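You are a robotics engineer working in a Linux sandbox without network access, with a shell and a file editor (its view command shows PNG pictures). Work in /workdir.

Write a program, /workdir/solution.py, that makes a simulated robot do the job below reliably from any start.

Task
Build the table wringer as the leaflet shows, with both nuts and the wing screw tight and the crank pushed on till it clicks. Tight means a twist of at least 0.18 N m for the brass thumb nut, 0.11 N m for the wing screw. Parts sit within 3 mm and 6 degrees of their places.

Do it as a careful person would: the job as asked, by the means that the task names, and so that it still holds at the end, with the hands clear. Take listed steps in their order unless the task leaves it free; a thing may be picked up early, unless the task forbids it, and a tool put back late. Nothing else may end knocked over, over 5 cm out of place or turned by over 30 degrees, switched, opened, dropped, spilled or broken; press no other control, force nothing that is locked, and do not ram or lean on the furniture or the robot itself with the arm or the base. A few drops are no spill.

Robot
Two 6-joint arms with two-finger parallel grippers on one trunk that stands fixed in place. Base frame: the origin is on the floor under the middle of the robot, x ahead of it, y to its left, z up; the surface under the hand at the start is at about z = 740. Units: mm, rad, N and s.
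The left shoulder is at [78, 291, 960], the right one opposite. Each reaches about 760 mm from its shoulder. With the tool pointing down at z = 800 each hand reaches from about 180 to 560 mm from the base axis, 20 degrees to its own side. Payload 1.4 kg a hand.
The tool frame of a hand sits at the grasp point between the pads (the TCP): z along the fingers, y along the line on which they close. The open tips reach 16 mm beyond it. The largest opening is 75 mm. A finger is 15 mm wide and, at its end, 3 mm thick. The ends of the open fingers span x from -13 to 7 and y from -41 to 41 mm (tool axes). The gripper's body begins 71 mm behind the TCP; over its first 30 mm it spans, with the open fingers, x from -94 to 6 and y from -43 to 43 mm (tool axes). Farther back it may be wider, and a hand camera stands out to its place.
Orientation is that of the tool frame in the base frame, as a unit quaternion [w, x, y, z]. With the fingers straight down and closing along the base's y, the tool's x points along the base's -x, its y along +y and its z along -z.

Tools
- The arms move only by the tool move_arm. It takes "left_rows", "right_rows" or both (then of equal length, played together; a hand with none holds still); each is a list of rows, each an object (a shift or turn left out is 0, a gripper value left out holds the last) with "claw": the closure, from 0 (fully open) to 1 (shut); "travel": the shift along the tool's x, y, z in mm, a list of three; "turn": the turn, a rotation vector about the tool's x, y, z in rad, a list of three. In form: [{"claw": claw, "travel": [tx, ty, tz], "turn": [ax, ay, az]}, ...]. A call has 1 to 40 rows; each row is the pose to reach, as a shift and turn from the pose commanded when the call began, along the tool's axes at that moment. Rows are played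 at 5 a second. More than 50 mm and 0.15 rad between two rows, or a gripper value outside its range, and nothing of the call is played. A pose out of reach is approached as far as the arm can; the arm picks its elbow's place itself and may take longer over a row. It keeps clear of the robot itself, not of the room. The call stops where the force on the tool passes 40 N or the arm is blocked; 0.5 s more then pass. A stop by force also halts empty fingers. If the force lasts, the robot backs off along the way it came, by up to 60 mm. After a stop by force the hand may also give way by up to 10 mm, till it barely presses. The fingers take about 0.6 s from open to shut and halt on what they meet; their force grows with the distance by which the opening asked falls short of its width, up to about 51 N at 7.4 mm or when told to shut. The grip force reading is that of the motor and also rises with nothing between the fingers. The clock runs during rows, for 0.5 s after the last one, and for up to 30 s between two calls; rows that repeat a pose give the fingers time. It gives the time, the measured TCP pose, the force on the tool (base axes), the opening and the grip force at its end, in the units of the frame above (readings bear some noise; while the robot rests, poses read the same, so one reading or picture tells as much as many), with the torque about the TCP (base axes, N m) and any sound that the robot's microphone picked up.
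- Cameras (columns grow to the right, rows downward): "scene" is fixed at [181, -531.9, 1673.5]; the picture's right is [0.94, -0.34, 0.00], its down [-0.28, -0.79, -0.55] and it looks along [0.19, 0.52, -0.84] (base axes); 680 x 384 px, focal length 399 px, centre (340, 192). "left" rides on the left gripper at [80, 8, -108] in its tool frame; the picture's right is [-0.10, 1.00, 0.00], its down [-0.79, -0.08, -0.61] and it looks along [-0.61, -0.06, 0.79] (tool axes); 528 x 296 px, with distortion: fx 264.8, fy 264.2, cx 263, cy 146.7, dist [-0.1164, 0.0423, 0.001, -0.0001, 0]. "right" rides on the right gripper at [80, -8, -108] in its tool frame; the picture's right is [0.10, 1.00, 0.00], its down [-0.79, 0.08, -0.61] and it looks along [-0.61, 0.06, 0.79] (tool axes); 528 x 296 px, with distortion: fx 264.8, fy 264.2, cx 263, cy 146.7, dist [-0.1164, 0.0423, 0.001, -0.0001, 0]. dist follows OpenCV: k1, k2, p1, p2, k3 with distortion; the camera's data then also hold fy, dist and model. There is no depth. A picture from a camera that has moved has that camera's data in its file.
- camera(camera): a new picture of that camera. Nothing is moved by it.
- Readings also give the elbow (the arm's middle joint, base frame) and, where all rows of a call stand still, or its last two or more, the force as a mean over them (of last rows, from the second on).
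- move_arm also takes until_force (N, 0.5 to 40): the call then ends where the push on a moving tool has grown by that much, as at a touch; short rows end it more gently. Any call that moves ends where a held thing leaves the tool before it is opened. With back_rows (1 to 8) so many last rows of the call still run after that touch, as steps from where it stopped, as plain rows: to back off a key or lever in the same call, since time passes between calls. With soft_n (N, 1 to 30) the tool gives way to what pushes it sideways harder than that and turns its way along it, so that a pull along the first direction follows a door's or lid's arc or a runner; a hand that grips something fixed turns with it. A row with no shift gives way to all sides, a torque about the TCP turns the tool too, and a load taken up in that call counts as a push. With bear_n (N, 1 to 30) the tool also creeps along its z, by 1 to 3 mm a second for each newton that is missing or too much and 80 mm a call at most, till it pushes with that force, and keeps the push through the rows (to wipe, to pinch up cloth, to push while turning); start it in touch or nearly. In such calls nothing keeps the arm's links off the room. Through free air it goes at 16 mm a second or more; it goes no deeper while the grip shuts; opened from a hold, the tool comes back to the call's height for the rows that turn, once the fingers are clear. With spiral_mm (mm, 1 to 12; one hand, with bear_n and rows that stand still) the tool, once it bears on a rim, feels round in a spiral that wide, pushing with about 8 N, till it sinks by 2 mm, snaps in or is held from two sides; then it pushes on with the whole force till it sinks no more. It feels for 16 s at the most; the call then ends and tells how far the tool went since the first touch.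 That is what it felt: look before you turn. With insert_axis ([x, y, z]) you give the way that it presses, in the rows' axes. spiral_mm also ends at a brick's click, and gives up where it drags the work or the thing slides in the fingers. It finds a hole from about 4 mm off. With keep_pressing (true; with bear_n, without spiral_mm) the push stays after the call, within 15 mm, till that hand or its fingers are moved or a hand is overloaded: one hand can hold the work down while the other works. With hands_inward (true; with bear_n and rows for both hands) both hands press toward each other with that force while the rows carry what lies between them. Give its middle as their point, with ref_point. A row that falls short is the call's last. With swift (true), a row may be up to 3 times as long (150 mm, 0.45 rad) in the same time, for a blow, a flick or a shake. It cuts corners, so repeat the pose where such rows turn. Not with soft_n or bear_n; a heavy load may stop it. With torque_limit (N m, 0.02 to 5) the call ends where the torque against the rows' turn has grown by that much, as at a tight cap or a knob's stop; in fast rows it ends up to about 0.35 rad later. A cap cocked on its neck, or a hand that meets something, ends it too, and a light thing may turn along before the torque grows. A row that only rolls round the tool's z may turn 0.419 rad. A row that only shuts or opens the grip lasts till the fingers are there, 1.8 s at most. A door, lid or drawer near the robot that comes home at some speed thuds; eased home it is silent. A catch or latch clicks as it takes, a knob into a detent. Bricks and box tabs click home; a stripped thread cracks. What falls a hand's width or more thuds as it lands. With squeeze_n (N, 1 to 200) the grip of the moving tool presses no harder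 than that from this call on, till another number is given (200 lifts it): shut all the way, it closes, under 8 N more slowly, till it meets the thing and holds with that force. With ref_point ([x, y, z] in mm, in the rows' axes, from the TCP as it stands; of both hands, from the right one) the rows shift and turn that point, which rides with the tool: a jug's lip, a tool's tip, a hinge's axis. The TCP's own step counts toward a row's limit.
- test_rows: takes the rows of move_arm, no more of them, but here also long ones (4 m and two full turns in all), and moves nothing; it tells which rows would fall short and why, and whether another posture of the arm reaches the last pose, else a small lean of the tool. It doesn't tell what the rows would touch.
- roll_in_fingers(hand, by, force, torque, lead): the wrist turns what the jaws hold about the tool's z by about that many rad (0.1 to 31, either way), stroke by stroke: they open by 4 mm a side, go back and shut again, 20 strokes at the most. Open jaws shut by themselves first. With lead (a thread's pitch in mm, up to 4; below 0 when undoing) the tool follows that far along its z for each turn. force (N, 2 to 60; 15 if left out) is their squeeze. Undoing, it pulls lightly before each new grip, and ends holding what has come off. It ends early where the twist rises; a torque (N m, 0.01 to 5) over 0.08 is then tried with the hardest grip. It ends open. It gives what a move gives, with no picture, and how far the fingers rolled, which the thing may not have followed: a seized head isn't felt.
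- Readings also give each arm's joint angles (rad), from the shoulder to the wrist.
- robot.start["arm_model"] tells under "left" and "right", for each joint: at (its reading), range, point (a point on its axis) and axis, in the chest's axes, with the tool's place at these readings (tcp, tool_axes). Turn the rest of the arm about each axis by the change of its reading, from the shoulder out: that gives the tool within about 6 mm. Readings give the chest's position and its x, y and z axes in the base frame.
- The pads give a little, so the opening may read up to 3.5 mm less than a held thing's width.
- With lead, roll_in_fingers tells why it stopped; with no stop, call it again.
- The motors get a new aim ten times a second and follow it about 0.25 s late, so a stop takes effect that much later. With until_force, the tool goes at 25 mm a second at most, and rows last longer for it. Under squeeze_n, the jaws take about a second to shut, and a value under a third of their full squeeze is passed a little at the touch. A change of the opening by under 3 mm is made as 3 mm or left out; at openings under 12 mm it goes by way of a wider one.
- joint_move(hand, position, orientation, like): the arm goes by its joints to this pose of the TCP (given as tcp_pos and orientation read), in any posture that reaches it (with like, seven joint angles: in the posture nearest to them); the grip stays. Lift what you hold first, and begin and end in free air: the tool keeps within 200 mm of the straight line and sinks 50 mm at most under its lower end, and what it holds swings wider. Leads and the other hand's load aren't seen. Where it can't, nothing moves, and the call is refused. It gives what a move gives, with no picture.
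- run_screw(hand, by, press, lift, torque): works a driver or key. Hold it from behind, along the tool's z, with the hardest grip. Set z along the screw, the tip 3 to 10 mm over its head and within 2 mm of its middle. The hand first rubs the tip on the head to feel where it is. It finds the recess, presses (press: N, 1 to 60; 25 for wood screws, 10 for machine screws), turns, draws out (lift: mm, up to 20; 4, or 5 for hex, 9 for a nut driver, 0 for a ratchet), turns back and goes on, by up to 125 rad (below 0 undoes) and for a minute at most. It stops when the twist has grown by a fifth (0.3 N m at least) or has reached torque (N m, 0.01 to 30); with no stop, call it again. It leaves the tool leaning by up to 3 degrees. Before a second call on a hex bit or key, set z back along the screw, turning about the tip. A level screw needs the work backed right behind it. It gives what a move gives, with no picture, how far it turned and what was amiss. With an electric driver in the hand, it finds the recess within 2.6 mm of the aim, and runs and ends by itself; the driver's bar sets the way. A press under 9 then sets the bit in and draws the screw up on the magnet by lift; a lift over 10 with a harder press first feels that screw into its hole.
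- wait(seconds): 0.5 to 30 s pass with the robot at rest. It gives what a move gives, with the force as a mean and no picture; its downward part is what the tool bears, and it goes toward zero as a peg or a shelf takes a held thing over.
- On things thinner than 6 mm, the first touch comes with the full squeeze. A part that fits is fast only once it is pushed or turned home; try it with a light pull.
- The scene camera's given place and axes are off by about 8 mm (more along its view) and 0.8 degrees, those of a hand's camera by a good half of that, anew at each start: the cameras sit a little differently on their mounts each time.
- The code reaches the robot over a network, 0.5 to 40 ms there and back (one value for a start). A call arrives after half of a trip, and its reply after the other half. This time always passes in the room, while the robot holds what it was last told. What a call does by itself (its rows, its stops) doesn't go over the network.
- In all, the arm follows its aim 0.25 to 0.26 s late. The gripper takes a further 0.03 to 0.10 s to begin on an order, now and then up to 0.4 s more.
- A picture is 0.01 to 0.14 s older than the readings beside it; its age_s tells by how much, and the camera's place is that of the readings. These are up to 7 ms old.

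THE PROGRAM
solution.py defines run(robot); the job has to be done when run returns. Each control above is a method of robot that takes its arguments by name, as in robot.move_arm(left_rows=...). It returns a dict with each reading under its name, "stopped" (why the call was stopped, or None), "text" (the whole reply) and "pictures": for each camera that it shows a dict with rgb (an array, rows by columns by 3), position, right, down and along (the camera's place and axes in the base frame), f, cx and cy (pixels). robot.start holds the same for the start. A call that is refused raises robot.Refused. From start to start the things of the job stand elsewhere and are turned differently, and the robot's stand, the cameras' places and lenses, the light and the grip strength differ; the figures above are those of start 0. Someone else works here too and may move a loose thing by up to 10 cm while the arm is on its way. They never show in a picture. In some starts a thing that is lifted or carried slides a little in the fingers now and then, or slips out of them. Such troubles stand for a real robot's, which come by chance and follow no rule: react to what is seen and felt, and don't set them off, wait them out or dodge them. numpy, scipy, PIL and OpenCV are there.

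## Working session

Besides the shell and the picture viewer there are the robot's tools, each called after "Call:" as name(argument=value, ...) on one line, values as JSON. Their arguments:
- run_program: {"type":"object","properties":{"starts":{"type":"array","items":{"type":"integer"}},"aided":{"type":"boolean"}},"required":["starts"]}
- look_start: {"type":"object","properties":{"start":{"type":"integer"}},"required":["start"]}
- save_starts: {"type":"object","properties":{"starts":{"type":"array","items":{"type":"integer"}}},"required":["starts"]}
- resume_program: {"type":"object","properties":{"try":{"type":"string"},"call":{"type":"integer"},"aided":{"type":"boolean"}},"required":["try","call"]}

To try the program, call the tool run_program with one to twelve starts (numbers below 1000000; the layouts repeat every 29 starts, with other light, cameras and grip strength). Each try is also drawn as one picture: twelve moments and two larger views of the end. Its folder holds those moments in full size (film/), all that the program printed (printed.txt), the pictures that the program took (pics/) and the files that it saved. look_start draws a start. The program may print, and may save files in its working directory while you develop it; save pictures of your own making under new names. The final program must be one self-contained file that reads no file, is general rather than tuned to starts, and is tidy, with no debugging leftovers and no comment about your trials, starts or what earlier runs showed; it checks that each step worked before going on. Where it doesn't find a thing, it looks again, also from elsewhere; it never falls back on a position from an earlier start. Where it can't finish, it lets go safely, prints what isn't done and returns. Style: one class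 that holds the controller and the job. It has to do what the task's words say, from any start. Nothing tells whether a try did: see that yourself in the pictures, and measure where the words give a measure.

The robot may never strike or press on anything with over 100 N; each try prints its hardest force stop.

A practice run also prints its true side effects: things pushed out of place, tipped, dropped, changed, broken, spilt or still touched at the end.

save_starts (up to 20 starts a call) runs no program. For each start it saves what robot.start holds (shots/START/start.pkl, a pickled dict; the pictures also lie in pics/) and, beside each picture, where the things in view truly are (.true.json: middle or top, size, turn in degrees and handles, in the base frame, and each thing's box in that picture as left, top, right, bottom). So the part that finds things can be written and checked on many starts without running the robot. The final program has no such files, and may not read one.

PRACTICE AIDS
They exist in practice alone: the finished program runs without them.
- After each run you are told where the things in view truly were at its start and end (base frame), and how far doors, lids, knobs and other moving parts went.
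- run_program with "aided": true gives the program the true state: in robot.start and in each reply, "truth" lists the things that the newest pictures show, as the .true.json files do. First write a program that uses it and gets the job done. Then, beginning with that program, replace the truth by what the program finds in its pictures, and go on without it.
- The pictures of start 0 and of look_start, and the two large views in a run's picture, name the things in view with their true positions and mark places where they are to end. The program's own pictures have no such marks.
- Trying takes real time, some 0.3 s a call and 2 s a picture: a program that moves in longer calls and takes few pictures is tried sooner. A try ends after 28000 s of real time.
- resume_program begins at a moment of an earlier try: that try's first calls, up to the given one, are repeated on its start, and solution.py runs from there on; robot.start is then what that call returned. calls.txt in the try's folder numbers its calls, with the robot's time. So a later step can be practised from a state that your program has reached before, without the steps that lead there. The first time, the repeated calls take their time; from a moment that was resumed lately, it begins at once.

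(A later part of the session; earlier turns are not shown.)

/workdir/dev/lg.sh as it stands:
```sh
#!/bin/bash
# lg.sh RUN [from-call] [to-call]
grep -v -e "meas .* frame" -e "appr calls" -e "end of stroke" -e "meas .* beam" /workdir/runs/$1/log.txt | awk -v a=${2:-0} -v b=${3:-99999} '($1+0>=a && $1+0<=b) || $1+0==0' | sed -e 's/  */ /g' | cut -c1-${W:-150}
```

Call:
run_program(starts=[70,71,72,73])

```text
start 70: the program ran to its end; ended at 484 s after 244 calls; force stops 0; side effects: none; picture: runs/035_start70/film.png
truly, at the start (base frame, mm): wringer frame middle [573.0, -86.0, 849.0], turned -97.0 degrees; drip pan middle [402.0, 400.0, 750.0], turned 106.0 degrees; bronze bearing middle [436.0, 250.0, 751.0], turned 74.0 degrees; pressure block middle [384.0, -258.0, 753.0], turned 84.0 degrees; bronze bearing middle [369.0, 243.0, 751.0], turned -60.0 degrees; pressure block middle [406.0, -175.0, 753.0], turned -41.0 degrees; wooden roller middle [561.0, 220.0, 770.0], turned -18.0 degrees; top roller middle [642.0, 204.0, 770.0], turned 162.0 degrees; leaf spring middle [464.0, -76.0, 750.0], turned -88.0 degrees; top beam middle [391.0, -14.0, 750.0], turned -89.0 degrees; steel collar middle [450.0, 87.0, 746.0], turned 13.0 degrees; feed board middle [570.0, -315.0, 746.0], turned -88.0 degrees; cloth guide middle [677.0, -257.0, 751.0], turned -67.0 degrees; steel collar middle [715.0, -137.0, 746.0], turned -166.0 degrees; feed board middle [713.0, -418.0, 746.0], turned 25.0 degrees; cloth guide middle [632.0, -585.0, 751.0], turned 154.0 degrees
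truly, at the end (base frame, mm): wringer frame middle [423.0, -135.0, 849.0], turned -137.0 degrees; drip pan middle [402.0, 400.0, 750.0], turned 106.0 degrees; bronze bearing middle [436.0, 250.0, 751.0], turned 74.0 degrees; pressure block middle [424.0, -389.0, 753.0], turned 179.0 degrees; bronze bearing middle [369.0, 243.0, 751.0], turned -60.0 degrees; pressure block middle [363.0, 149.0, 753.0], turned -90.0 degrees; wooden roller middle [561.0, 220.0, 770.0], turned -18.0 degrees; top roller middle [642.0, 204.0, 770.0], turned 162.0 degrees; leaf spring middle [485.0, -596.0, 750.0], turned 180.0 degrees; top beam middle [577.0, 452.0, 750.0], turned -31.0 degrees; steel collar middle [450.0, 87.0, 746.0], turned 13.0 degrees; feed board middle [603.0, -327.0, 746.0], turned 0.0 degrees; cloth guide middle [677.0, -257.0, 751.0], turned -67.0 degrees; steel collar middle [715.0, -137.0, 746.0], turned -166.0 degrees; feed board middle [713.0, -418.0, 746.0], turned 25.0 degrees; cloth guide middle [632.0, -585.0, 751.0], turned 154.0 degrees
Setback: the collar is not where it was.
Setback: no grips lead the pan to its place.
Setback: no grips lead the pan to its place.
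Setback: no grips lead the pan to its place.
Setback: no grips lead the pan to its place.
Setback: no grips lead the pan to its place.
", line 2463, in install
    leg, self.clicked = self.bring(thing, self.seating(spot)), False
                        ~~~~~~~~~~^^^^^^^^^^^^^^^^^^^^^^^^^^^
  File "solution.py", line 2172, in bring
    leg = self.plan(thing, goal)[0]
          ~~~~~~~~~^^^^^^^^^^^^^
  File "solution.py", line 2589, in plan
    t=_t.process_time(); L=super().plan(th,goal,*a,**k); g=GRIPS[th.kind]
                           ~~~~~~~~~~~~^^^^^^^^^^^^^^^^
  File "solution.py", line 1628, in plan
    raise Setback(f"no grips lead the {thing.kind} to its place")
<run_path>.Setback: no grips lead the pan to its place

start 71: the program ran to its end; ended at 351 s after 184 calls; force stops 0; side effects: none; picture: runs/035_start71/film.png
truly, at the start (base frame, mm): wringer frame middle [617.0, 158.0, 849.0], turned 76.0 degrees; drip pan middle [403.0, 494.0, 750.0], turned -88.0 degrees; bronze bearing middle [452.0, 339.0, 751.0], turned -101.0 degrees; pressure block middle [456.0, 189.0, 753.0], turned -55.0 degrees; bronze bearing middle [300.0, 413.0, 751.0], turned 57.0 degrees; pressure block middle [292.0, -58.0, 753.0], turned -121.0 degrees; wooden roller middle [535.0, 457.0, 770.0], turned -5.0 degrees; top roller middle [618.0, 460.0, 770.0], turned 175.0 degrees; leaf spring middle [381.0, 97.0, 750.0], turned -91.0 degrees; top beam middle [316.0, 146.0, 750.0], turned -86.0 degrees; steel collar middle [300.0, -141.0, 746.0], turned -133.0 degrees; feed board middle [394.0, -347.0, 746.0], turned -178.0 degrees; cloth guide middle [465.0, -52.0, 751.0], turned -2.0 degrees; feed board middle [612.0, -147.0, 746.0], turned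 -99.0 degrees; cloth guide middle [435.0, 95.0, 751.0], turned -16.0 degrees; brass thumb nut middle [465.0, 43.0, 748.0], turned -73.0 degrees
truly, at the end (base frame, mm): wringer frame middle [387.0, 112.0, 849.0], turned -156.0 degrees; drip pan middle [403.0, 494.0, 750.0], turned -88.0 degrees; bronze bearing middle [440.0, 344.0, 751.0], turned -137.0 degrees; pressure block middle [377.0, 360.0, 753.0], turned -30.0 degrees; bronze bearing middle [300.0, 413.0, 751.0], turned 57.0 degrees; pressure block middle [292.0, -58.0, 753.0], turned -121.0 degrees; wooden roller middle [535.0, 457.0, 770.0], turned -5.0 degrees; top roller middle [618.0, 460.0, 770.0], turned 175.0 degrees; leaf spring middle [317.0, 569.0, 750.0], turned 90.0 degrees; top beam middle [524.0, -423.0, 750.0], turned -180.0 degrees; steel collar middle [300.0, -141.0, 746.0], turned -133.0 degrees; feed board middle [394.0, -347.0, 746.0], turned -178.0 degrees; cloth guide middle [465.0, -52.0, 751.0], turned -2.0 degrees; steel collar middle [683.0, -69.0, 746.0], turned -104.0 degrees; feed board middle [612.0, -147.0, 746.0], turned -99.0 degrees; cloth guide middle [374.0, -181.0, 751.0], turned -62.0 degrees
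Setback: the nut is not where it was.
Setback: no way is found to bring the frame within reach.
Setback: no way is found to bring the frame within reach.
Setback: no way is found to bring the frame within reach.
Setback: no way is found to bring the frame within reach.
 2648, in script
    def script(s): s.job()
                   ~~~~~^^
  File "solution.py", line 2633, in job
    if not any(t.seat for t in s.things): s.persist(s.place_frame); s.ck('placed')
                                          ~~~~~~~~~^^^^^^^^^^^^^^^
  File "solution.py", line 2496, in persist
    return action(*arguments)
  File "solution.py", line 2153, in place_frame
    walk = self.next_walk(banned)
  File "solution.py", line 2147, in next_walk
    raise Setback("no way is found to bring the frame within reach")
<run_path>.Setback: no way is found to bring the frame within reach

start 72: the program ran to its end; ended at 1096 s after 690 calls; force stops 0; side effects: none; picture: runs/035_start72/film.png
truly, at the start (base frame, mm): wringer frame middle [464.0, 67.0, 849.0], turned -90.0 degrees; drip pan middle [371.0, 363.0, 750.0], turned -88.0 degrees; bronze bearing middle [600.0, 62.0, 751.0], turned -122.0 degrees; pressure block middle [650.0, -177.0, 753.0], turned 168.0 degrees; bronze bearing middle [592.0, 236.0, 751.0], turned 112.0 degrees; pressure block middle [500.0, -322.0, 753.0], turned 167.0 degrees; wooden roller middle [475.0, 389.0, 770.0], turned 3.0 degrees; top roller middle [557.0, 402.0, 770.0], turned -177.0 degrees; leaf spring middle [343.0, -48.0, 750.0], turned 93.0 degrees; top beam middle [285.0, 124.0, 750.0], turned 90.0 degrees; steel collar middle [306.0, -222.0, 746.0], turned -74.0 degrees; feed board middle [466.0, -170.0, 746.0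], turned -96.0 degrees; cloth guide middle [709.0, -266.0, 751.0], turned 124.0 degrees; steel collar middle [367.0, -385.0, 746.0], turned -67.0 degrees; feed board middle [548.0, -201.0, 746.0], turned -92.0 degrees; cloth guide middle [603.0, -362.0, 751.0], turned 6.0 degrees
truly, at the end (base frame, mm): wringer frame middle [355.0, 89.0, 849.0], turned -141.0 degrees; drip pan middle [350.0, 83.0, 764.0], turned 39.0 degrees; bronze bearing middle [273.0, 23.0, 809.0], turned -143.0 degrees; pressure block middle [272.0, 23.0, 876.0], turned -141.0 degrees; wooden roller middle [343.0, 79.0, 820.0], turned 129.0 degrees; top roller middle [351.0, 87.0, 864.0], turned -51.0 degrees; leaf spring middle [349.0, 84.0, 895.0], turned 39.0 degrees; top beam middle [352.0, 85.0, 926.0], turned 39.0 degrees; steel collar middle [263.0, 35.0, 938.0], turned -57.0 degrees; feed board middle [466.0, -170.0, 746.0], turned -96.0 degrees; cloth guide middle [709.0, -266.0, 751.0], turned 124.0 degrees; steel collar middle [367.0, -385.0, 746.0], turned -67.0 degrees; feed board middle [548.0, -201.0, 746.0], turned -92.0 degrees; cloth guide middle [603.0, -362.0, 751.0], turned 6.0 degrees; brass thumb nut middle [365.0, -181.0, 748.0], turned 66.0 degrees; brass thumb nut middle [465.0, -428.0, 748.0], turned -148.0 degrees
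Setback: the pan has slid in the fingers.
Setback: the grip on the bearing missed.
Setback: the bearing is not where it was.
Setback: the block does not go in.
Setback: the place of the collar is out of reach.
Setback: the place of the collar is out of reach.
Setback: the place of the collar is out of reach.
Setback: the place of the collar is out of reach.
Setback: the place of the collar is out of reach.
 2463, in install
    leg, self.clicked = self.bring(thing, self.seating(spot)), False
                        ~~~~~~~~~~^^^^^^^^^^^^^^^^^^^^^^^^^^^
  File "solution.py", line 2172, in bring
    leg = self.plan(thing, goal)[0]
          ~~~~~~~~~^^^^^^^^^^^^^
  File "solution.py", line 2589, in plan
    t=_t.process_time(); L=super().plan(th,goal,*a,**k); g=GRIPS[th.kind]
                           ~~~~~~~~~~~~^^^^^^^^^^^^^^^^
  File "solution.py", line 1620, in plan
    raise Setback(f"the place of the {thing.kind} is out of reach")
<run_path>.Setback: the place of the collar is out of reach

start 73: the program ran to its end; ended at 1096 s after 714 calls; force stops 1, the hardest at 40 N; side effects: mg pan is still touched; picture: runs/035_start73/film.png
truly, at the start (base frame, mm): wringer frame middle [516.0, 183.0, 849.0], turned -22.0 degrees; drip pan middle [352.0, 534.0, 750.0], turned 91.0 degrees; bronze bearing middle [250.0, 474.0, 751.0], turned 149.0 degrees; pressure block middle [575.0, -267.0, 753.0], turned 112.0 degrees; bronze bearing middle [361.0, 350.0, 751.0], turned -103.0 degrees; pressure block middle [514.0, -8.0, 753.0], turned 10.0 degrees; wooden roller middle [535.0, 462.0, 770.0], turned 23.0 degrees; top roller middle [606.0, 503.0, 770.0], turned -157.0 degrees; leaf spring middle [354.0, 174.0, 750.0], turned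 -90.0 degrees; top beam middle [261.0, 270.0, 750.0], turned 106.0 degrees; steel collar middle [575.0, -210.0, 746.0], turned 132.0 degrees; feed board middle [486.0, -149.0, 746.0], turned -89.0 degrees; cloth guide middle [296.0, -313.0, 751.0], turned 43.0 degrees; steel collar middle [302.0, -34.0, 746.0], turned -95.0 degrees; feed board middle [675.0, -119.0, 746.0], turned 151.0 degrees; cloth guide middle [432.0, -328.0, 751.0], turned -42.0 degrees
truly, at the end (base frame, mm): wringer frame middle [430.0, 186.0, 849.0], turned 52.0 degrees; drip pan middle [454.0, 213.0, 980.0], turned 51.0 degrees; bronze bearing middle [250.0, 474.0, 751.0], turned 149.0 degrees; pressure block middle [575.0, -267.0, 753.0], turned 112.0 degrees; bronze bearing middle [361.0, 350.0, 751.0], turned -103.0 degrees; pressure block middle [514.0, -8.0, 753.0], turned 10.0 degrees; wooden roller middle [535.0, 462.0, 770.0], turned 23.0 degrees; top roller middle [606.0, 503.0, 770.0], turned -157.0 degrees; leaf spring middle [377.0, -368.0, 750.0], turned 180.0 degrees; top beam middle [374.0, -428.0, 750.0], turned -1.0 degrees; steel collar middle [575.0, -210.0, 746.0], turned 132.0 degrees; feed board middle [486.0, -149.0, 746.0], turned -89.0 degrees; cloth guide middle [296.0, -313.0, 751.0], turned 43.0 degrees; steel collar middle [302.0, -34.0, 746.0], turned -95.0 degrees; feed board middle [675.0, -119.0, 746.0], turned 151.0 degrees; cloth guide middle [432.0, -328.0, 751.0], turned -42.0 degrees
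Setback: the pan has slid in the fingers.
Setback: the pan has slid in the fingers.
Setback: the pan does not go in.
Setback: the pan does not go in.
Setback: the pan does not go in.
 "solution.py", line 2635, in job
    for sp in L[n-getattr(s,'redo',0):upto]: s.persist(s.install,sp)
                                             ~~~~~~~~~^^^^^^^^^^^^^^
  File "solution.py", line 2496, in persist
    return action(*arguments)
  File "solution.py", line 2628, in install
    try: super().install(sp)
         ~~~~~~~~~~~~~~~^^^^
  File "solution.py", line 2464, in install
    self.insert(thing, leg, spot)
    ~~~~~~~~~~~^^^^^^^^^^^^^^^^^^
  File "solution.py", line 2297, in insert
    raise Setback(f"the {thing.kind} does not go in")
<run_path>.Setback: the pan does not go in
```

```bash
cd /workdir; dev/lg.sh 035_start70 | grep -v -e "^ *File" -e "~~" -e "\^\^" | grep -v -e " load " -e " shut " | head -60
```

```text
74 162s CK survey cpu 71
74 162s walks 17 (12.3, [(1, -50), (1, 30), (-1, 25), (1, -25)], ['beam', 'spring', 'board', 'nut', 'block', 'block'], array([ 392., -115.]), -116)
74 162s PLAN beam left cost 2.7 tilt 20 lean 0 at [ 0.7 0. 10.1] [394.3 -16.6 740. ] -> [580. 450. 740.] cpu 0.1
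91 199s PLAN spring right cost 2.1 tilt 20 lean 0 at [ 1. 0. 16.2] [466.8 -77.3 740. ] -> [ 490. -600. 740.] cpu 0.0
96 210s meas 96 spring share 0.95 n 89 sur 6 [-1.5 -4.7 0.2] [-0.1 0. -0.2]
109 230s meas 109 spring share 0.91 n 134 sur 1 [ 4. -0.1 -0.4] [ 0. -0. -0.1]
112 236s meas 112 board share 1.00 n 96 sur 3 [-1.8 -2.3 -0.8] [ 0.1 -0. 0.2]
119 245s meas 119 board share 0.98 n 107 sur 0 [-0.1 -0. -0.3] [ 0. 0. -0.]
122 256s meas 122 board share 1.00 n 103 sur 1 [-1. -0.1 -0.8] [ 0.1 0. -0.4]
129 266s meas 129 board share 0.99 n 107 sur 0 [0.2 0. 0.3] [-0. 0. -0.]
132 277s meas 132 board share 0.98 n 103 sur 4 [ 4. -0.3 -0.3] [-0. -0. 0.5]
139 286s meas 139 board share 1.00 n 109 sur 0 [ 0.2 -0. -0.1] [-0. -0. 0.]
139 286s PLAN board right cost 5.0 tilt 45 lean 0 at [39.6 0. 10.9] [ 579.9 -384.2 740. ] -> [ 610. -330. 740.] cpu 0.1
143 296s meas 143 board share 1.00 n 91 sur 10 [ 5. -3.7 -1.1] [-0. -0.3 0.2]
156 314s meas 156 board share 0.52 n 92 sur 0 BAD [ 1.2 -0.6 0.6] [ 0. -0.1 0.3]
156 314s PLAN nut right cost 2.0 tilt 10 lean 0 at [ 0.3 0. 11. ] [ 453.6 -237.7 740. ] -> [ 370. -390. 740.] cpu 0.1
158 320s meas 158 nut share 0.83 n 86 sur 1 [0.9 1.4 0.2] [ 0. -0. 0.]
170 336s meas 170 nut share 0.91 n 87 sur 1 [ 0.5 -1. 0.6] [-0. -0. 0.]
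170 336s PLAN block right cost 2.4 tilt 30 lean 0 at [ 0. 0. 21.] [ 410.2 -176.8 740. ] -> [370. 150. 740.] cpu 0.0
173 341s meas 173 block share 0.89 n 124 sur 0 [-0.8 -0.3 -0. ] [-0. 0. 0.]
185 356s meas 185 block share 0.98 n 127 sur 3 [-1.2 1. 2.2] [-0.1 -0.2 0.4]
185 356s PLAN block right cost 2.0 tilt 10 lean 0 at [ 0. 0. 21.] [ 388.7 -259.3 740. ] -> [ 430. -390. 740.] cpu 0.0
188 361s meas 188 block share 0.95 n 114 sur 0 [ 0.4 -0.2 0.2] [-0. 0. -0.3]
201 378s meas 201 block share 0.84 n 118 sur 1 [-0.4 -0.2 0.8] [-0. -0.1 -0.7]
201 378s walks 1 (6.6, [(1, -45), (1, 15), (-1, 30), (1, -20)], [], array([394., -72.]), -116)
201 378s SWING 1 -45 right 15 [100. -22.2 165.4] [-107.3 107.3 33.8]
215 408s frame [458.7 -80.9] -143 miss [10.5 -9. 0. ] [ 0. 0. -1.2]
215 408s CK swing cpu 97
215 408s walks 2 (5.4, [(1, 20), (-1, 25), (1, -20)], [], array([392., -90.]), -118)
215 408s SWING 1 20 right 53.2 [103.1 0. 166.5] [-177.3 0. 31.3]
228 438s frame [ 466.6 -136.2] -121 miss [16. -2.8 0. ] [0. 0. 1.4]
228 438s CK swing cpu 105
228 438s walks 1 (5.3, [(1, -15), (-1, 25), (1, -5)], [], array([392., -80.]), -116)
228 438s SWING 1 -15 right 53.2 [103.1 0. 166.5] [-177.3 0. 31.3]
240 462s frame [ 422.7 -139.2] -136 miss [15.3 2.3 0. ] [0. 0. 0.]
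240 462s CK swing cpu 111
242 482s meas 242 collar share 0.18 n 74 sur 4 BAD [-4.8 -2.7 -2.1] [-0.1 0.2 -0. ]
242 482s meas 242 collar share 0.23 n 75 sur 7 BAD [-7.1 7. -1. ] [-0. 0.1 0.2]
242 482s RECOVER
244 484s meas 244 collar share 0.82 n 30 sur 0 [-0. -0.1 -0.2] [-0. 0. -0.]
244 484s CK placed cpu 132
244 484s INSTALL pan [ 0. 0. 12.]
244 484s SETBACK no grips lead the pan to its place
244 484s INSTALL pan [ 0. 0. 12.]
244 484s SETBACK no grips lead the pan to its place
244 484s INSTALL pan [ 0. 0. 12.]
244 484s SETBACK no grips lead the pan to its place
244 484s INSTALL pan [ 0. 0. 12.]
244 484s SETBACK no grips lead the pan to its place
244 484s INSTALL pan [ 0. 0. 12.]
244 484s SETBACK no grips lead the pan to its place
Traceback (most recent call last):
```

```bash
cd /workdir; dev/lg.sh 035_start71 | grep -v -e "^ *File" -e "~~" -e "\^\^" | grep -v -e " load " -e " shut " | head -50
```

```text
44 55s CK survey cpu 50
44 55s walks 884 (9.7, [(-1, -45), (-1, 35), (1, 35), (-1, -45)], ['beam', 'spring', 'guide', 'block', 'nut'], array([383., 128.]), 57)
44 55s PLAN beam right cost 2.2 tilt 10 lean 0 at [-19.7 0. 10. ] [311.7 147.1 740. ] -> [ 520. -420. 740.] cpu 0.1
61 112s PLAN spring left cost 2.0 tilt 10 lean 0 at [ 0.5 0. 16. ] [375.2 98.4 740. ] -> [310. 570. 740.] cpu 0.0
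65 122s meas 65 spring share 0.99 n 158 sur 1 [-1.5 -0.8 -0.6] [ 0.1 0. -0. ]
79 144s meas 79 spring share 1.00 n 159 sur 0 [-0.3 -1.4 0.7] [-0.1 -0.1 -0.2]
79 144s PLAN guide right cost 2.1 tilt 20 lean 0 at [ 0.7 0. 13.1] [429.7 97. 740. ] -> [ 370. -180. 740.] cpu 0.1
82 153s meas 82 guide share 0.93 n 93 sur 0 [ 0.1 -1. -0.6] [-0.1 0. -0. ]
95 169s meas 95 guide share 0.96 n 95 sur 0 [ 1.1 1.1 -0.1] [ 0. -0. 0.]
95 169s PLAN block left cost 2.0 tilt 10 lean 0 at [ 0. 0. 21.] [450.9 190.4 740. ] -> [370. 360. 740.] cpu 0.0
99 178s meas 99 block share 0.94 n 122 sur 0 [-0.4 1.2 0.1] [-0. 0. 0.]
111 192s meas 111 block share 0.96 n 125 sur 1 [-1. -0.8 0.6] [-0.1 0.1 0.4]
111 192s PLAN nut right cost 2.0 tilt 20 lean 0 at [ 0.7 0. 11.1] [460.6 45.3 740. ] -> [ 430. -150. 740.] cpu 0.1
115 203s meas 115 nut share 0.00 n 91 sur 0 BAD [0. 0. 0.] [ 0. -0. -0.]
115 203s meas 115 nut share 0.00 n 91 sur 0 BAD [0. 0. 0.] [0. 0. 0.]
115 203s RECOVER
117 207s meas 117 nut share 0.99 n 61 sur 0 [ 0.1 -0.3 -0.3] [ 0. -0. 0.]
117 207s walks 84 (5.7, [(-1, -45), (-1, 35), (1, 35), (-1, -45)], ['nut'], array([382., 128.]), 57)
117 207s PLAN nut right cost 2.0 tilt 10 lean 0 at [ 0.3 0. 11. ] [411.4 27.5 740. ] -> [ 340. -450. 740.] cpu 0.1
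120 221s meas 120 nut share 0.85 n 98 sur 6 [-2.7 4.8 0.5] [ 0.1 -0.1 0.1]
133 238s meas 133 nut share 0.92 n 90 sur 0 [1.1 0.7 0.5] [-0. -0. 0.]
133 238s SWING 1 35 left 15 [100. 22.2 165.4] [107.3 107.3 -33.8]
147 264s frame [525.2 192.4] 114 miss [ 3.8 10. 0. ] [0. 0. 2.5]
147 264s CK swing cpu 72
147 264s walks 97 (3.6, [(1, 50), (1, 30), (-1, 40)], [], array([379., 166.]), -126)
147 264s SWING 1 50 left 53.2 [105.2 0. 165.4] [-171.7 0. 54.1]
160 297s frame [399.2 156.9] 165 miss [24.7 -7. 0. ] [0. 0. 1.]
160 297s CK swing cpu 78
160 297s walks 52 (3.3, [(-1, 10), (1, 30), (-1, 30)], [], array([379., 170.]), -125)
160 297s SWING -1 10 left 53.2 [-94.8 0. 165.4] [-171.7 0. 54.1]
172 321s frame [410.7 170.2] 175 miss [1. 4.9 0. ] [ 0. 0. -0.1]
172 321s CK swing cpu 84
172 321s walks 35 (2.6, [(1, 30), (-1, 30)], [], array([377., 166.]), -125)
172 321s SWING 1 30 left 15 [100. -20.1 166.5] [-116.4 116.4 20.5]
184 351s frame [376.4 112.8] -156 miss [ 11.2 -17.4 0. ] [ 0. 0. -1.1]
184 351s CK swing cpu 90
184 351s walks 0
184 351s walks 0
184 351s walks 0
184 351s walks 0
Traceback (most recent call last):
<run_path>.Setback: no way is found to bring the frame within reach

184 351s CK crash cpu 112
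```

```bash
cd /workdir; W=175 dev/lg.sh 035_start73 | grep -v -e "^ *File" -e "~~" -e "\^\^" | awk '/CK placed/{p=1} p' | head -60
```

```text
104 199s CK placed cpu 69
104 199s INSTALL pan [ 0. 0. 12.]
104 199s PLAN pan left cost 2.3 tilt 20 lean 0 at [ 0. 48.6 13. ] [332.8 538.9 740. ] -> [418.3 195.1 760. ] cpu 0.2
106 208s meas 106 pan share 0.96 n 546 sur 2 [-2.3 -0.1 -0.4] [-0. 0.2 -0.2]
111 214s shut 2.3 [-2.0, -1.2, 2.5]
113 216s load 113 pan share 0.91 n 410 w 2.3 [-0.2 0.1 0.8] [-0.2 -0. 0.1]
116 223s load 116 pan share 0.78 n 377 w 2.3 [1.2 0.4 0.6] [ -0.4 -12.5 -0. ]
117 225s SETBACK the pan has slid in the fingers
117 225s RECOVER
119 230s load 119 pan share 0.94 n 380 w 2.3 [ 0.1 -0.2 0.3] [-0.1 -0.1 -0. ]
124 236s meas 124 pan share 0.86 n 508 sur 43 [-22.4 4.1 0.2] [ 0.1 0. -0.5]
124 236s INSTALL pan [ 0. 0. 12.]
124 236s PLAN pan left cost 2.3 tilt 20 lean 0 at [ 0. 48.6 13. ] [332.3 521. 740. ] -> [419.5 197.4 760. ] cpu 0.3
127 239s meas 127 pan share 0.77 n 553 sur 1 [-1.5 0.9 0.2] [0. 0.1 0.1]
131 244s shut 2.5 [1.3, 1.0, 2.8]
133 246s load 133 pan share 0.70 n 398 w 2.5 [ 1.3 -0.1 0.8] [-0.1 -0. 0.2]
136 252s load 136 pan share 0.21 n 398 w 2.3 [ 1.3 -0.1 0.8] [-0.1 -0. 0.2]
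143 260s creep to 156.0 True 5.4,-7.1,172.8 1.3,-1.3,166.7 1.3,-1.0,165.1 -0.6,0.9,161.4 -0.6,1.2,159.6 -1.3,2.2,156.3 F [2.5, -2.2, 6.7]
145 263s load 145 pan share 0.20 n 374 w 2.3 [ 1.3 -0.1 0.8] [-0.1 -0. 0.2]
146 265s creep to 99.0 False -10.6,18.9,111.4 -7.6,19.3,106.9 F [-11.0, -0.1, 22.8]
149 277s WIGGLE False [ -9.6 5.8 110.7]
151 280s load 151 pan share 0.71 n 364 w 2.3 [-3.7 0.2 1.6] [ -0.1 -28.6 0.2]
152 282s SETBACK the pan has slid in the fingers
152 282s RECOVER
154 286s load 154 pan share 0.60 n 366 w 2.3 [ 0. 0. -0.] [0. 0. 0.]
159 293s meas 159 pan share 0.27 n 693 sur 14 BAD [13. -0.8 0.3] [-0.1 -0.2 0.2]
159 293s INSTALL pan [ 0. 0. 12.]
159 293s PLAN pan left cost 2.3 tilt 20 lean 0 at [ 0. 48.6 13. ] [331.6 520.2 740. ] -> [418.6 197.3 760. ] cpu 0.3
162 296s meas 162 pan share 0.85 n 556 sur 1 [ 0.7 3.8 -0.4] [0.1 0. 0.3]
166 302s shut 2.5 [-0.7, -0.1, 5.2]
168 304s load 168 pan share 0.68 n 401 w 2.5 [0.6 0. 0.9] [-0.3 0.1 0.2]
171 311s load 171 pan share 0.24 n 392 w 2.3 [0.6 0. 0.9] [-0.3 0.1 0.2]
178 319s creep to 156.0 True 6.7,-10.7,174.5 -0.1,0.1,165.9 0.7,0.2,163.8 0.3,0.1,162.3 0.7,0.1,160.1 -0.8,2.2,155.5 F [-0.4, -1.3, 6.0]
180 321s load 180 pan share 0.21 n 356 w 2.3 [0.6 0. 0.9] [-0.3 0.1 0.2]
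182 325s creep to 99.0 True -17.2,18.8,107.4 -13.8,16.0,100.4 -13.3,16.1,99.6 F [-4.1, -2.2, 10.8]
184 328s creep to 69.0 False -12.0,11.3,82.6 -10.1,10.2,78.9 F [-15.7, -6.7, 16.6]
191 340s creep to 69.0 True -11.0,-2.2,76.8 -10.6,-2.0,75.7 -10.6,-1.7,74.1 -10.5,-1.8,72.4 -10.7,-1.6,70.3 -10.8,-1.5,68.4 F [-7.7, -5.2, 6.6]
191 340s WIGGLE True [-10.8 -1.5 68.4]
193 342s load 193 pan share 0.33 n 317 w 2.3 [0.6 0. 0.9] [-0.3 0.1 0.2]
199 350s creep to 18.0 True -9.4,0.9,31.5 -8.7,0.7,25.4 -8.2,0.9,23.8 -8.4,1.0,21.9 -8.7,0.7,20.6 -9.0,0.9,17.8 F [-10.2, -14.6, 9.2]
203 354s > move_arm | stops so far: 1, the hardest at 40 N stopped in row 3 (left hand): the force on the tool passed its limit at 40 N (the readings are from after the stop);
203 354s creep to 8.0 False -7.7,0.8,12.1 -7.1,1.2,10.3 -5.9,1.6,9.3 -12.5,0.6,11.8 F [-1.7, -8.7, 6.8]
206 366s WIGGLE False [-14.4 1. 15.2]
208 372s load 208 pan share 0.36 n 381 w 2.3 [0.6 0. 0.9] [-0.3 0.1 0.2]
214 379s creep to 156.0 True -6.0,4.6,168.0 -4.5,3.7,164.0 -4.5,1.5,161.8 -4.2,1.8,160.7 -4.3,1.9,158.1 -4.6,1.5,156.5 F [-5.2, -4.6, 4.1]
216 382s load 216 pan share 0.23 n 388 w 2.5 [0.6 0. 0.9] [-0.3 0.1 0.2]
222 389s creep to 99.0 True 0.7,0.8,113.8 2.3,0.1,107.8 3.2,-0.5,105.4 3.6,-1.7,103.7 4.8,-2.3,101.6 5.5,-2.3,99.9 F [-5.0, -3.1, 7.1]
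228 395s creep to 69.0 True 11.4,-7.0,85.0 2.6,1.3,76.5 1.8,-0.5,75.7 0.9,-0.0,73.7 0.4,-0.7,72.0 0.5,-0.8,69.5 F [0.1, 0.4, 2.5]
229 397s > move_arm | stops so far: 1, the hardest at 40 N stopped in row 8 (left hand): the force on the tool changed by as much as was asked; the commanded pose now lies on 
231 402s load 231 pan share 0.26 n 398 w 2.3 [0.6 0. 0.9] [-0.3 0.1 0.2]
238 410s creep to 156.0 True 0.5,0.8,170.5 2.4,0.1,166.1 2.9,0.1,162.9 2.1,0.2,161.0 1.0,0.7,158.0 1.3,0.4,156.3 F [-0.2, -0.2, 2.2]
240 413s load 240 pan share 0.27 n 383 w 2.3 [0.6 0. 0.9] [-0.3 0.1 0.2]
245 418s creep to 99.0 True 2.0,1.5,112.8 2.2,0.7,109.8 2.6,-0.4,106.8 2.3,-0.8,105.2 2.6,-0.4,102.3 2.4,0.2,99.7 F [-0.8, 0.2, 1.8]
252 426s creep to 69.0 True 5.4,-0.4,85.7 1.3,0.4,76.8 3.2,-0.8,75.3 2.5,-0.3,72.8 2.4,0.4,70.2 2.5,0.2,68.7 F [0.2, 0.1, 2.6]
253 428s > move_arm | stops so far: 1, the hardest at 40 N stopped in row 8 (left hand): the force on the tool changed by as much as was asked; the commanded pose now lies on 
255 433s load 255 pan share 0.27 n 398 w 2.3 [0.6 0. 0.9] [-0.3 0.1 0.2]
262 441s creep to 156.0 True 3.2,-0.9,170.8 -1.9,-0.9,165.9 -2.8,0.1,163.3 -3.3,-0.1,160.5 -3.3,0.2,157.4 -3.2,-0.1,155.8 F [2.8, 0.4, 1.2]
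264 444s load 264 pan share 0.26 n 368 w 2.3 [0.6 0. 0.9] [-0.3 0.1 0.2]
270 450s creep to 99.0 True -2.2,0.5,114.5 -2.4,-0.0,109.4 -2.2,0.2,106.7 -2.9,-0.1,104.6 -2.5,0.2,102.1 -2.6,0.3,99.3 F [-1.6, 1.5, 1.3]
277 457s creep to 69.0 True -2.9,0.3,83.3 -2.4,-0.2,77.9 -3.0,-0.3,75.4 -2.2,-0.4,73.1 -2.3,-0.2,70.5 -2.1,0.1,67.8 F [-0.3, 0.6, 1.9]
```

```bash
cd /workdir; wc -l src/*.py; cat mk.sh mkfinal.sh; cat dev/lg.sh; ls runs | tail -12
```

```text
    28 src/a_head.py
    94 src/b_geometry.py
   125 src/c_arm.py
   125 src/d_shapes.py
   108 src/e_parts.py
   328 src/f_picture.py
   155 src/fz_grips.py
   122 src/g_filter.py
   151 src/h_find.py
   218 src/i_motion.py
   190 src/j_plan.py
   180 src/k_survey.py
   133 src/l_hands.py
   206 src/m_walk.py
   362 src/n_job.py
     4 src/z_run.py
  2529 total
#!/bin/bash
# mk.sh script.py [checkpoints]
cd /workdir; cat src/[a-y]*.py > solution.py; echo >> solution.py; cat dev/hooks.py >> solution.py
S=$1; shift; echo -n "CK=[" >> solution.py; for c in "$@"; do echo -n "'$(ls /workdir/runs/$c*)'," >> solution.py; done; echo "]" >> solution.py
cat $S >> solution.py; python3 -m py_compile solution.py && grep -n "^CK=" solution.py
#!/bin/bash
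cd /workdir; cat src/[a-z]*.py > solution.py; python3 -m py_compile solution.py && wc -l solution.py
#!/bin/bash
# lg.sh RUN [from-call] [to-call]
grep -v -e "meas .* frame" -e "appr calls" -e "end of stroke" -e "meas .* beam" /workdir/runs/$1/log.txt | awk -v a=${2:-0} -v b=${3:-99999} '($1+0>=a && $1+0<=b) || $1+0==0' | sed -e 's/  */ /g' | cut -c1-${W:-150}
027_start58
028_start58
029_start58
030_start58
031_start58
032_start58
033_start58
034_start58
035_start70
035_start71
035_start72
035_start73
```

```bash
cd /workdir; cat src/a_head.py src/b_geometry.py src/fz_grips.py
```

```text
"""Builds the table wringer with two soft arms and their hand cameras.

Every part has a solid model. Models are fitted to the edges in the pictures, and one Kalman
filter keeps both the places of the things and the errors of the arms. Grips and paths are
chosen by checking reach and clearance against the same models. Units are mm, rad, N and s.
"""
from functools import lru_cache
from itertools import product
from types import SimpleNamespace as Record

import cv2
import numpy as np
from scipy.ndimage import map_coordinates
from scipy.sparse.csgraph import dijkstra
from scipy.spatial.transform import Rotation

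DEG = np.pi / 180
TABLE = 740.0
HANDS = ("left", "right")
SIDE = {"left": 1, "right": -1}
OTHER = {"left": "right", "right": "left"}
OPEN = 75.0


class Setback(Exception):
    """A step went wrong, and may be tried again."""


# ---------------------------------------------------------------------------------------------
# Poses are 4 x 4 matrices; all of these functions also take stacks of them.

def shift(x, y=None, z=None):
    p = np.asarray(x, float) if y is None else np.stack(np.broadcast_arrays(x, y, z), -1)
    T = np.tile(np.eye(4), p.shape[:-1] + (1, 1))
    T[..., :3, 3] = p
    return T


def spin(axis, angle):
    i, j = {"x": (1, 2), "y": (2, 0), "z": (0, 1)}[axis]
    T = np.tile(np.eye(4), np.shape(angle) + (1, 1))
    T[..., i, i] = T[..., j, j] = np.cos(angle)
    T[..., j, i] = np.sin(angle)
    T[..., i, j] = -np.sin(angle)
    return T


def twist(v):
    """The pose with the shift v[:3] and the rotation vector v[3:]."""
    v = np.array(v, float)
    T = shift(v[..., :3])
    turn = Rotation.from_rotvec(v[..., 3:].reshape(-1, 3))
    T[..., :3, :3] = turn.as_matrix().reshape(v.shape[:-1] + (3, 3))
    return T


def untwist(T):
    turn = Rotation.from_matrix(T[..., :3, :3].reshape(-1, 3, 3)).as_rotvec()
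    return np.concatenate([T[..., :3, 3], turn.reshape(T.shape[:-2] + (3,))], -1)


def inv(T):
    back = np.swapaxes(T[..., :3, :3], -1, -2)
    out = shift(-(back @ T[..., :3, 3:])[..., 0])
    out[..., :3, :3] = back
    return out


def apply(T, points):
    points = np.asarray(points, float)
    if points.ndim == 1:
        return T[..., :3, :3] @ points + T[..., :3, 3]
    return points @ np.swapaxes(T[..., :3, :3], -1, -2) + T[..., None, :3, 3]


def norm(v):
    return np.linalg.norm(v, axis=-1)


def unit(v):
    return np.asarray(v, float) / np.maximum(norm(v), 1e-9)[..., None]


def wrap(angle, period=2 * np.pi):
    return (angle + period / 2) % period - period / 2


def yaw_of(T):
    return np.arctan2(T[..., 1, 0] - T[..., 0, 1], T[..., 0, 0] + T[..., 1, 1])


def flat(x, y, yaw, z=TABLE):
    return shift(x, y, z) @ spin("z", yaw)


def about(point, turn):
    """The motion that turns by `turn` about a point."""
    return shift(point) @ turn @ shift(-np.asarray(point, float))


def between(A, B, steps):
    """Poses on the straight way from A to B, without A."""
    return A @ twist(np.outer(np.arange(1, steps + 1) / steps, untwist(inv(A) @ B)))


def apply_planes(planes, points):
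    """How far points lie outside a convex outline in x and y, given by its planes."""
    return (points[..., :2] @ planes[:, :2].T + planes[:, 2]).max(-1)


def outside(points, zone):
    """How far points lie outside a rectangle (x from, x to, half its width in y)."""
    x, y = points[..., 0], points[..., 1]
    dx, dy = np.maximum(zone[0] - x, x - zone[1]), abs(y) - zone[2]
    return np.where((dx > 0) & (dy > 0), np.hypot(dx, dy), np.maximum(dx, dy))


def grid(*axes):
    """All combinations of the given values, one array for each axis."""
    return [a.ravel() for a in np.meshgrid(*axes, indexing="ij")]


# ---------------------------------------------------------------------------------------------
# How each part may be gripped, and where it belongs.

def grips(points, yaws, tilts, width, depths=(9,), leans=(0,), best=10):
    """Tool poses in a part's axes that pinch it at a depth beyond the TCP; angles in degrees."""
    k, yaw, tilt, lean, depth = grid(range(len(points)), yaws, tilts, leans, depths)
    at = np.array(points, float)[k]
    poses = (shift(at) @ spin("z", yaw * DEG) @ spin("x", lean * DEG) @ spin("y", -tilt * DEG)
             @ DOWN @ shift(0, 0, -depth))
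    return Record(poses=poses, width=width, tilts=tilt, leans=lean, costs=(
        ((tilt - best) / 45) ** 2 + (at[:, 0] / 50) ** 2 + abs(lean) / 30 + (depth - depths[0]) / 4))


def joined(*sets):
    return Record(width=sets[0].width, **{key: np.concatenate([vars(one)[key] for one in sets])
                                          for key in ("poses", "tilts", "leans", "costs")})


def clear_of_crank(choice, opening, back=0):
    """Those of some tool poses at which the fingers, drawn back along x, are clear of the crank."""
    balls = hand_balls("left", opening)
    centres = apply(shift(back, 0, 0) @ choice.poses, balls[:, :3])
    gaps = distance(SHAPES["crank"], centres.reshape(-1, 3)).reshape(len(centres), -1) - balls[:, 3]
    return Record(**{key: value[gaps.min(1) > 2] if np.ndim(value) else value
                     for key, value in vars(choice).items()})


def pushes():
    """Tool poses in the crank's axes that put the edge of the shut fingertips on the end of its hub."""
    side, slope, roll = grid(np.arange(-120, 121, 20), np.arange(15, 76, 10), np.arange(0, 360, 30))
    turns = spin("x", side * DEG) @ spin("z", -slope * DEG) @ spin("y", -90 * DEG) @ spin("z", roll * DEG)
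    tips = (1, 0, 16) - np.clip(4 * turns[:, 0, :3], -1, 1) * (5.5, 2.8, 0)
    return clear_of_crank(Record(poses=shift(21.4, 0, 0) @ turns @ shift(-tips), costs=slope / 60), 0, 4)


PUSHES = pushes()
TILTS = (-30, -20, -10, 0, 10, 20, 30, 38, 45)
ROLLER_GRIPS = grips([(x, 0, 0) for x in (-40, -20, 0, 20, 40)], (0, 180), TILTS[1:], 44, (4, 9, 12))
GRIPS = {
    "pan": grips([(x, 48.6, 13) for x in (-43, -20, 0, 20, 43)], (0, 180), TILTS[1:], 2.7),
    "bearing": grips([(0, 0, 15)], (90,), TILTS, 25.2, best=0),
    "wooden roller": ROLLER_GRIPS,
    "top roller": ROLLER_GRIPS,
    "block": grips([(0, 0, 21)], (90,), TILTS, 24.8),
    "spring": grips([(0, 0, 19)], (0,), TILTS, 12, (6,)),
    "beam": grips([(x, 0, 12) for x in (-20, 0, 20)], (0,), TILTS, 54, (7,)),
    "collar": grips([(0, 0, 10.5)], (0,), TILTS[1:], 19, (9.5,)),
    "nut": grips([(0, 0, 13)], (0,), TILTS[1:], 26.7, (7,)),
    "screw": grips([(0, 0, 51.5)], (90,), (-90, -70, -50, -42, 0, 42, 50, 70, 90), 49, (12,), best=0),
    "board": joined(
        grips([(x, 0, 10.5) for x in (-40, -20, 0, 20, 40)], (0,), TILTS[1:], 50, (9.5,)),
        *(grips([(x, 0, 6) for x in (-15, 0, 15)], (0,), (0, 15, 30, 45), 50, (depth,), (-lean, lean))
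          for lean, depth in ((25, 2), (32, -1)))),
    "guide": grips([(0, 0, 15)], (0,), TILTS, 20.2, (7,)),
    "crank": clear_of_crank(grips([(15.4, y, 0) for y in range(21, 42, 4)], (90, -90),
                                  (-45, -38) + TILTS + (50,), 7.5, (9, 12)), 16),
}


def tugs(points, opening, depths=(7, 10, 13)):
    return grips(points, range(0, 360, 15), (-30, -20, -10, 0, 15, 30, 40, 45, 49, 52, 55),
                 opening, depths)


def ring(radius, z):
    return [(0, 0, z), (radius, 0, z), (-radius, 0, z), (0, radius, z), (0, -radius, z)]


# Rough holds on things as they lie, for those that are out of the reach of all proper grips. The
# flat ones are not pinched, but drawn along under the fingertips.
TUGS = {
    "pan": tugs([(x, y, 13) for s in SIGNS for x, y in ((87.5 * s, 0), (0, 48.6 * s))], 30),
    "bearing": tugs(ring(5, 13), 52), "block": tugs(ring(5, 20), 52), "nut": tugs(ring(4, 13), 45),
    "collar": tugs(ring(3, 10), 38), "guide": tugs(ring(3, 16), 40),
    "spring": tugs([(x, 0, 12) for x in (-45, 0, 45)], 34, (10, 13)),
    "screw": tugs([(0, 10, 7.8), (0, -8, 7.8)], 74, (11, 13)),
    "crank": tugs([(10, 0, 12), (15, 30, 12), (45, 60, 12)], 48),
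    "beam": tugs([(x, y, 23) for x in (-70, -30, 30, 70) for y in (-15, 0, 15)], 24, (16,)),
    "board": tugs([(x, y, 19) for x in (-40, -20, 0, 20, 40) for y in (-14, 0, 14)], 24, (16,)),
}
FLAT_THINGS = ("beam", "board")

# The motions that leave a part as it was.
HALF_TURNS, ANY_TURN = spin("z", np.array([0, np.pi])), spin("z", np.arange(24) * 15 * DEG)
ROLLS = spin("x", np.array([0, -9, 9, -17, 17, -24, 24, -31, 31]) * DEG)
ALIKE = {"wooden roller": ROLLS, "top roller": ROLLS, "crank": np.eye(4)[None],
         "collar": ANY_TURN, "nut": ANY_TURN, "guide": ANY_TURN}


def seat(kind, x, y, z, touches, free, drops=(0,), rest=0, bias=0, axis=(0, 0, 1)):
    """A part's place in the frame. It may catch at the heights `touches`, is clear of all at the
    height `free`, and may be let go `drops` above its place and `bias` along x from it; a thread
    holds it up by `rest`."""
    level = np.dot((x, y, z), axis)
    return Record(kind=kind, pose=shift(x, y, z) @ spin("x", -90 * DEG * axis[0]), drops=drops,
                  touches=np.subtract(touches, level), free=free - level, rest=rest,
                  bias=np.array([bias, 0, 0]), axis=np.array(axis, float))


STEPS = [
    [seat("pan", 0, 0, 12, (173, 116, 86, 35), 190, (0, 8, 16, 25))],
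    [seat("bearing", 100 * s, 0, 56, (173,), 226, (20, 30, 40, 50, 60, 70), bias=s) for s in SIGNS],
    [seat("wooden roller", 0, 0, 78, (179, 99), 232, (0, 8))],
    [seat("top roller", 0, 0, 122, (179,), 232)],
    [seat("block", 100 * s, 0, 122, (173, 165), 226, (12, 18, 26), bias=s) for s in SIGNS],
    [seat("spring", 0, 0, 142, (173, 148), 222)],
    [seat("beam", 0, 0, 173, (217.5,), 232)],
    [seat("collar", *stud, 189, (217.5,), 232) for stud in STUDS],
    [seat("nut", *stud, 201, (217.5,), 232, rest=9) for stud in STUDS],
    [seat("screw", 0, 0, 162, (193.1,), 208, rest=12)],
    [seat("board", 0, PIN_Y, 86, (97,), 112), seat("board", 0, -PIN_Y, 86, (116,), 131)],
    [seat("guide", PIN_X * s, -PIN_Y, 98, (116,), 131) for s in SIGNS],
    [seat("crank", 118.5, 0, 78, (138,), 160, axis=(1, 0, 0))],
]
# Shifts across the way in, for further tries at a part that catches.
ASIDES = ((0, 0), (0, 0), (2.5, 0), (-2.5, 0), (0, 2.5), (0, -2.5))
# Where a threaded part is pinched to be turned, the angle after which it looks the same to the
# fingers, and the twist (N m) to which it is brought.
PITCH = 1.25
THREADS = {"nut": Record(height=13, depth=7, opening=42, sector=5 * DEG, twist=0.3),
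           "screw": Record(height=51.5, depth=7, opening=64, sector=90 * DEG, twist=0.2)}

# The frame is too heavy to be carried or dragged, but one end of it can be lifted and swung round.
# From these stations the arms reach all of its seats.
STATIONS = np.array([flat(378, y, (yaw + half) * DEG) for half in (0, 180)
                     for yaw, last in ((30, 60), (42, 110), (54, 190)) for y in range(-130, last, 20)])
CHEEKS = np.array([(100.0, 0, 0), (-100.0, 0, 0)])
CHEEK_GRIPS = (grips([(100, 17 * s, 158) for s in SIGNS], (90, -90), (0, 20, 35), 15),
               grips([(100, 0, 158)], (0, 180), (0, 20, 35), 53.2))
HEAVE = 30
FOOTPRINT, WORK_ZONE = (-124.6, 115, 69.3), (-155, 205, 100)
FIXTURES = ("leaflet", "cradle", "holder")


def swinging(end, angle, shares):
    """The frame's motion while one end swings; it turns on the leading corner of the other."""
    x, y = np.where(end > 0, FOOTPRINT[0], FOOTPRINT[1]), 55 * end * np.sign(angle)
    return about(np.stack([x, y, 0 * x], -1), spin("z", angle * shares))


def thing_at(kind, pose):
    return Record(kind=kind, model=SHAPES[kind], pose=pose, hand=None, seat=None, sits=False,
                  lost=False)


# The things to be found, the larger ones first, and the first views of each hand.
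GROUPS = [{"leaflet": 1}, {"beam": 1, "pan": 1, "wooden roller": 1, "spring": 1}, {"top roller": 1},
          {"board": 2, "crank": 1},
          {"holder": 1, "screw": 1, "block": 2, "bearing": 2, "nut": 2, "guide": 2, "collar": 2}]
VIEWS = [(240, 480, 1020, 20, 3), (330, 480, 1060, 15, 15), (330, 400, 1025, 85, 0),
         (330, 200, 1025, 60, 0), (330, 120, 1060, -15, 15), (240, 130, 1020, -20, 3),
         (330, 330, 1025, -80, 0), (300, 520, 1020, -60, 0)]


CELLS = np.stack(grid(np.arange(170, 730, 20), np.arange(-720, 721, 20), TABLE + 8), 1)
```

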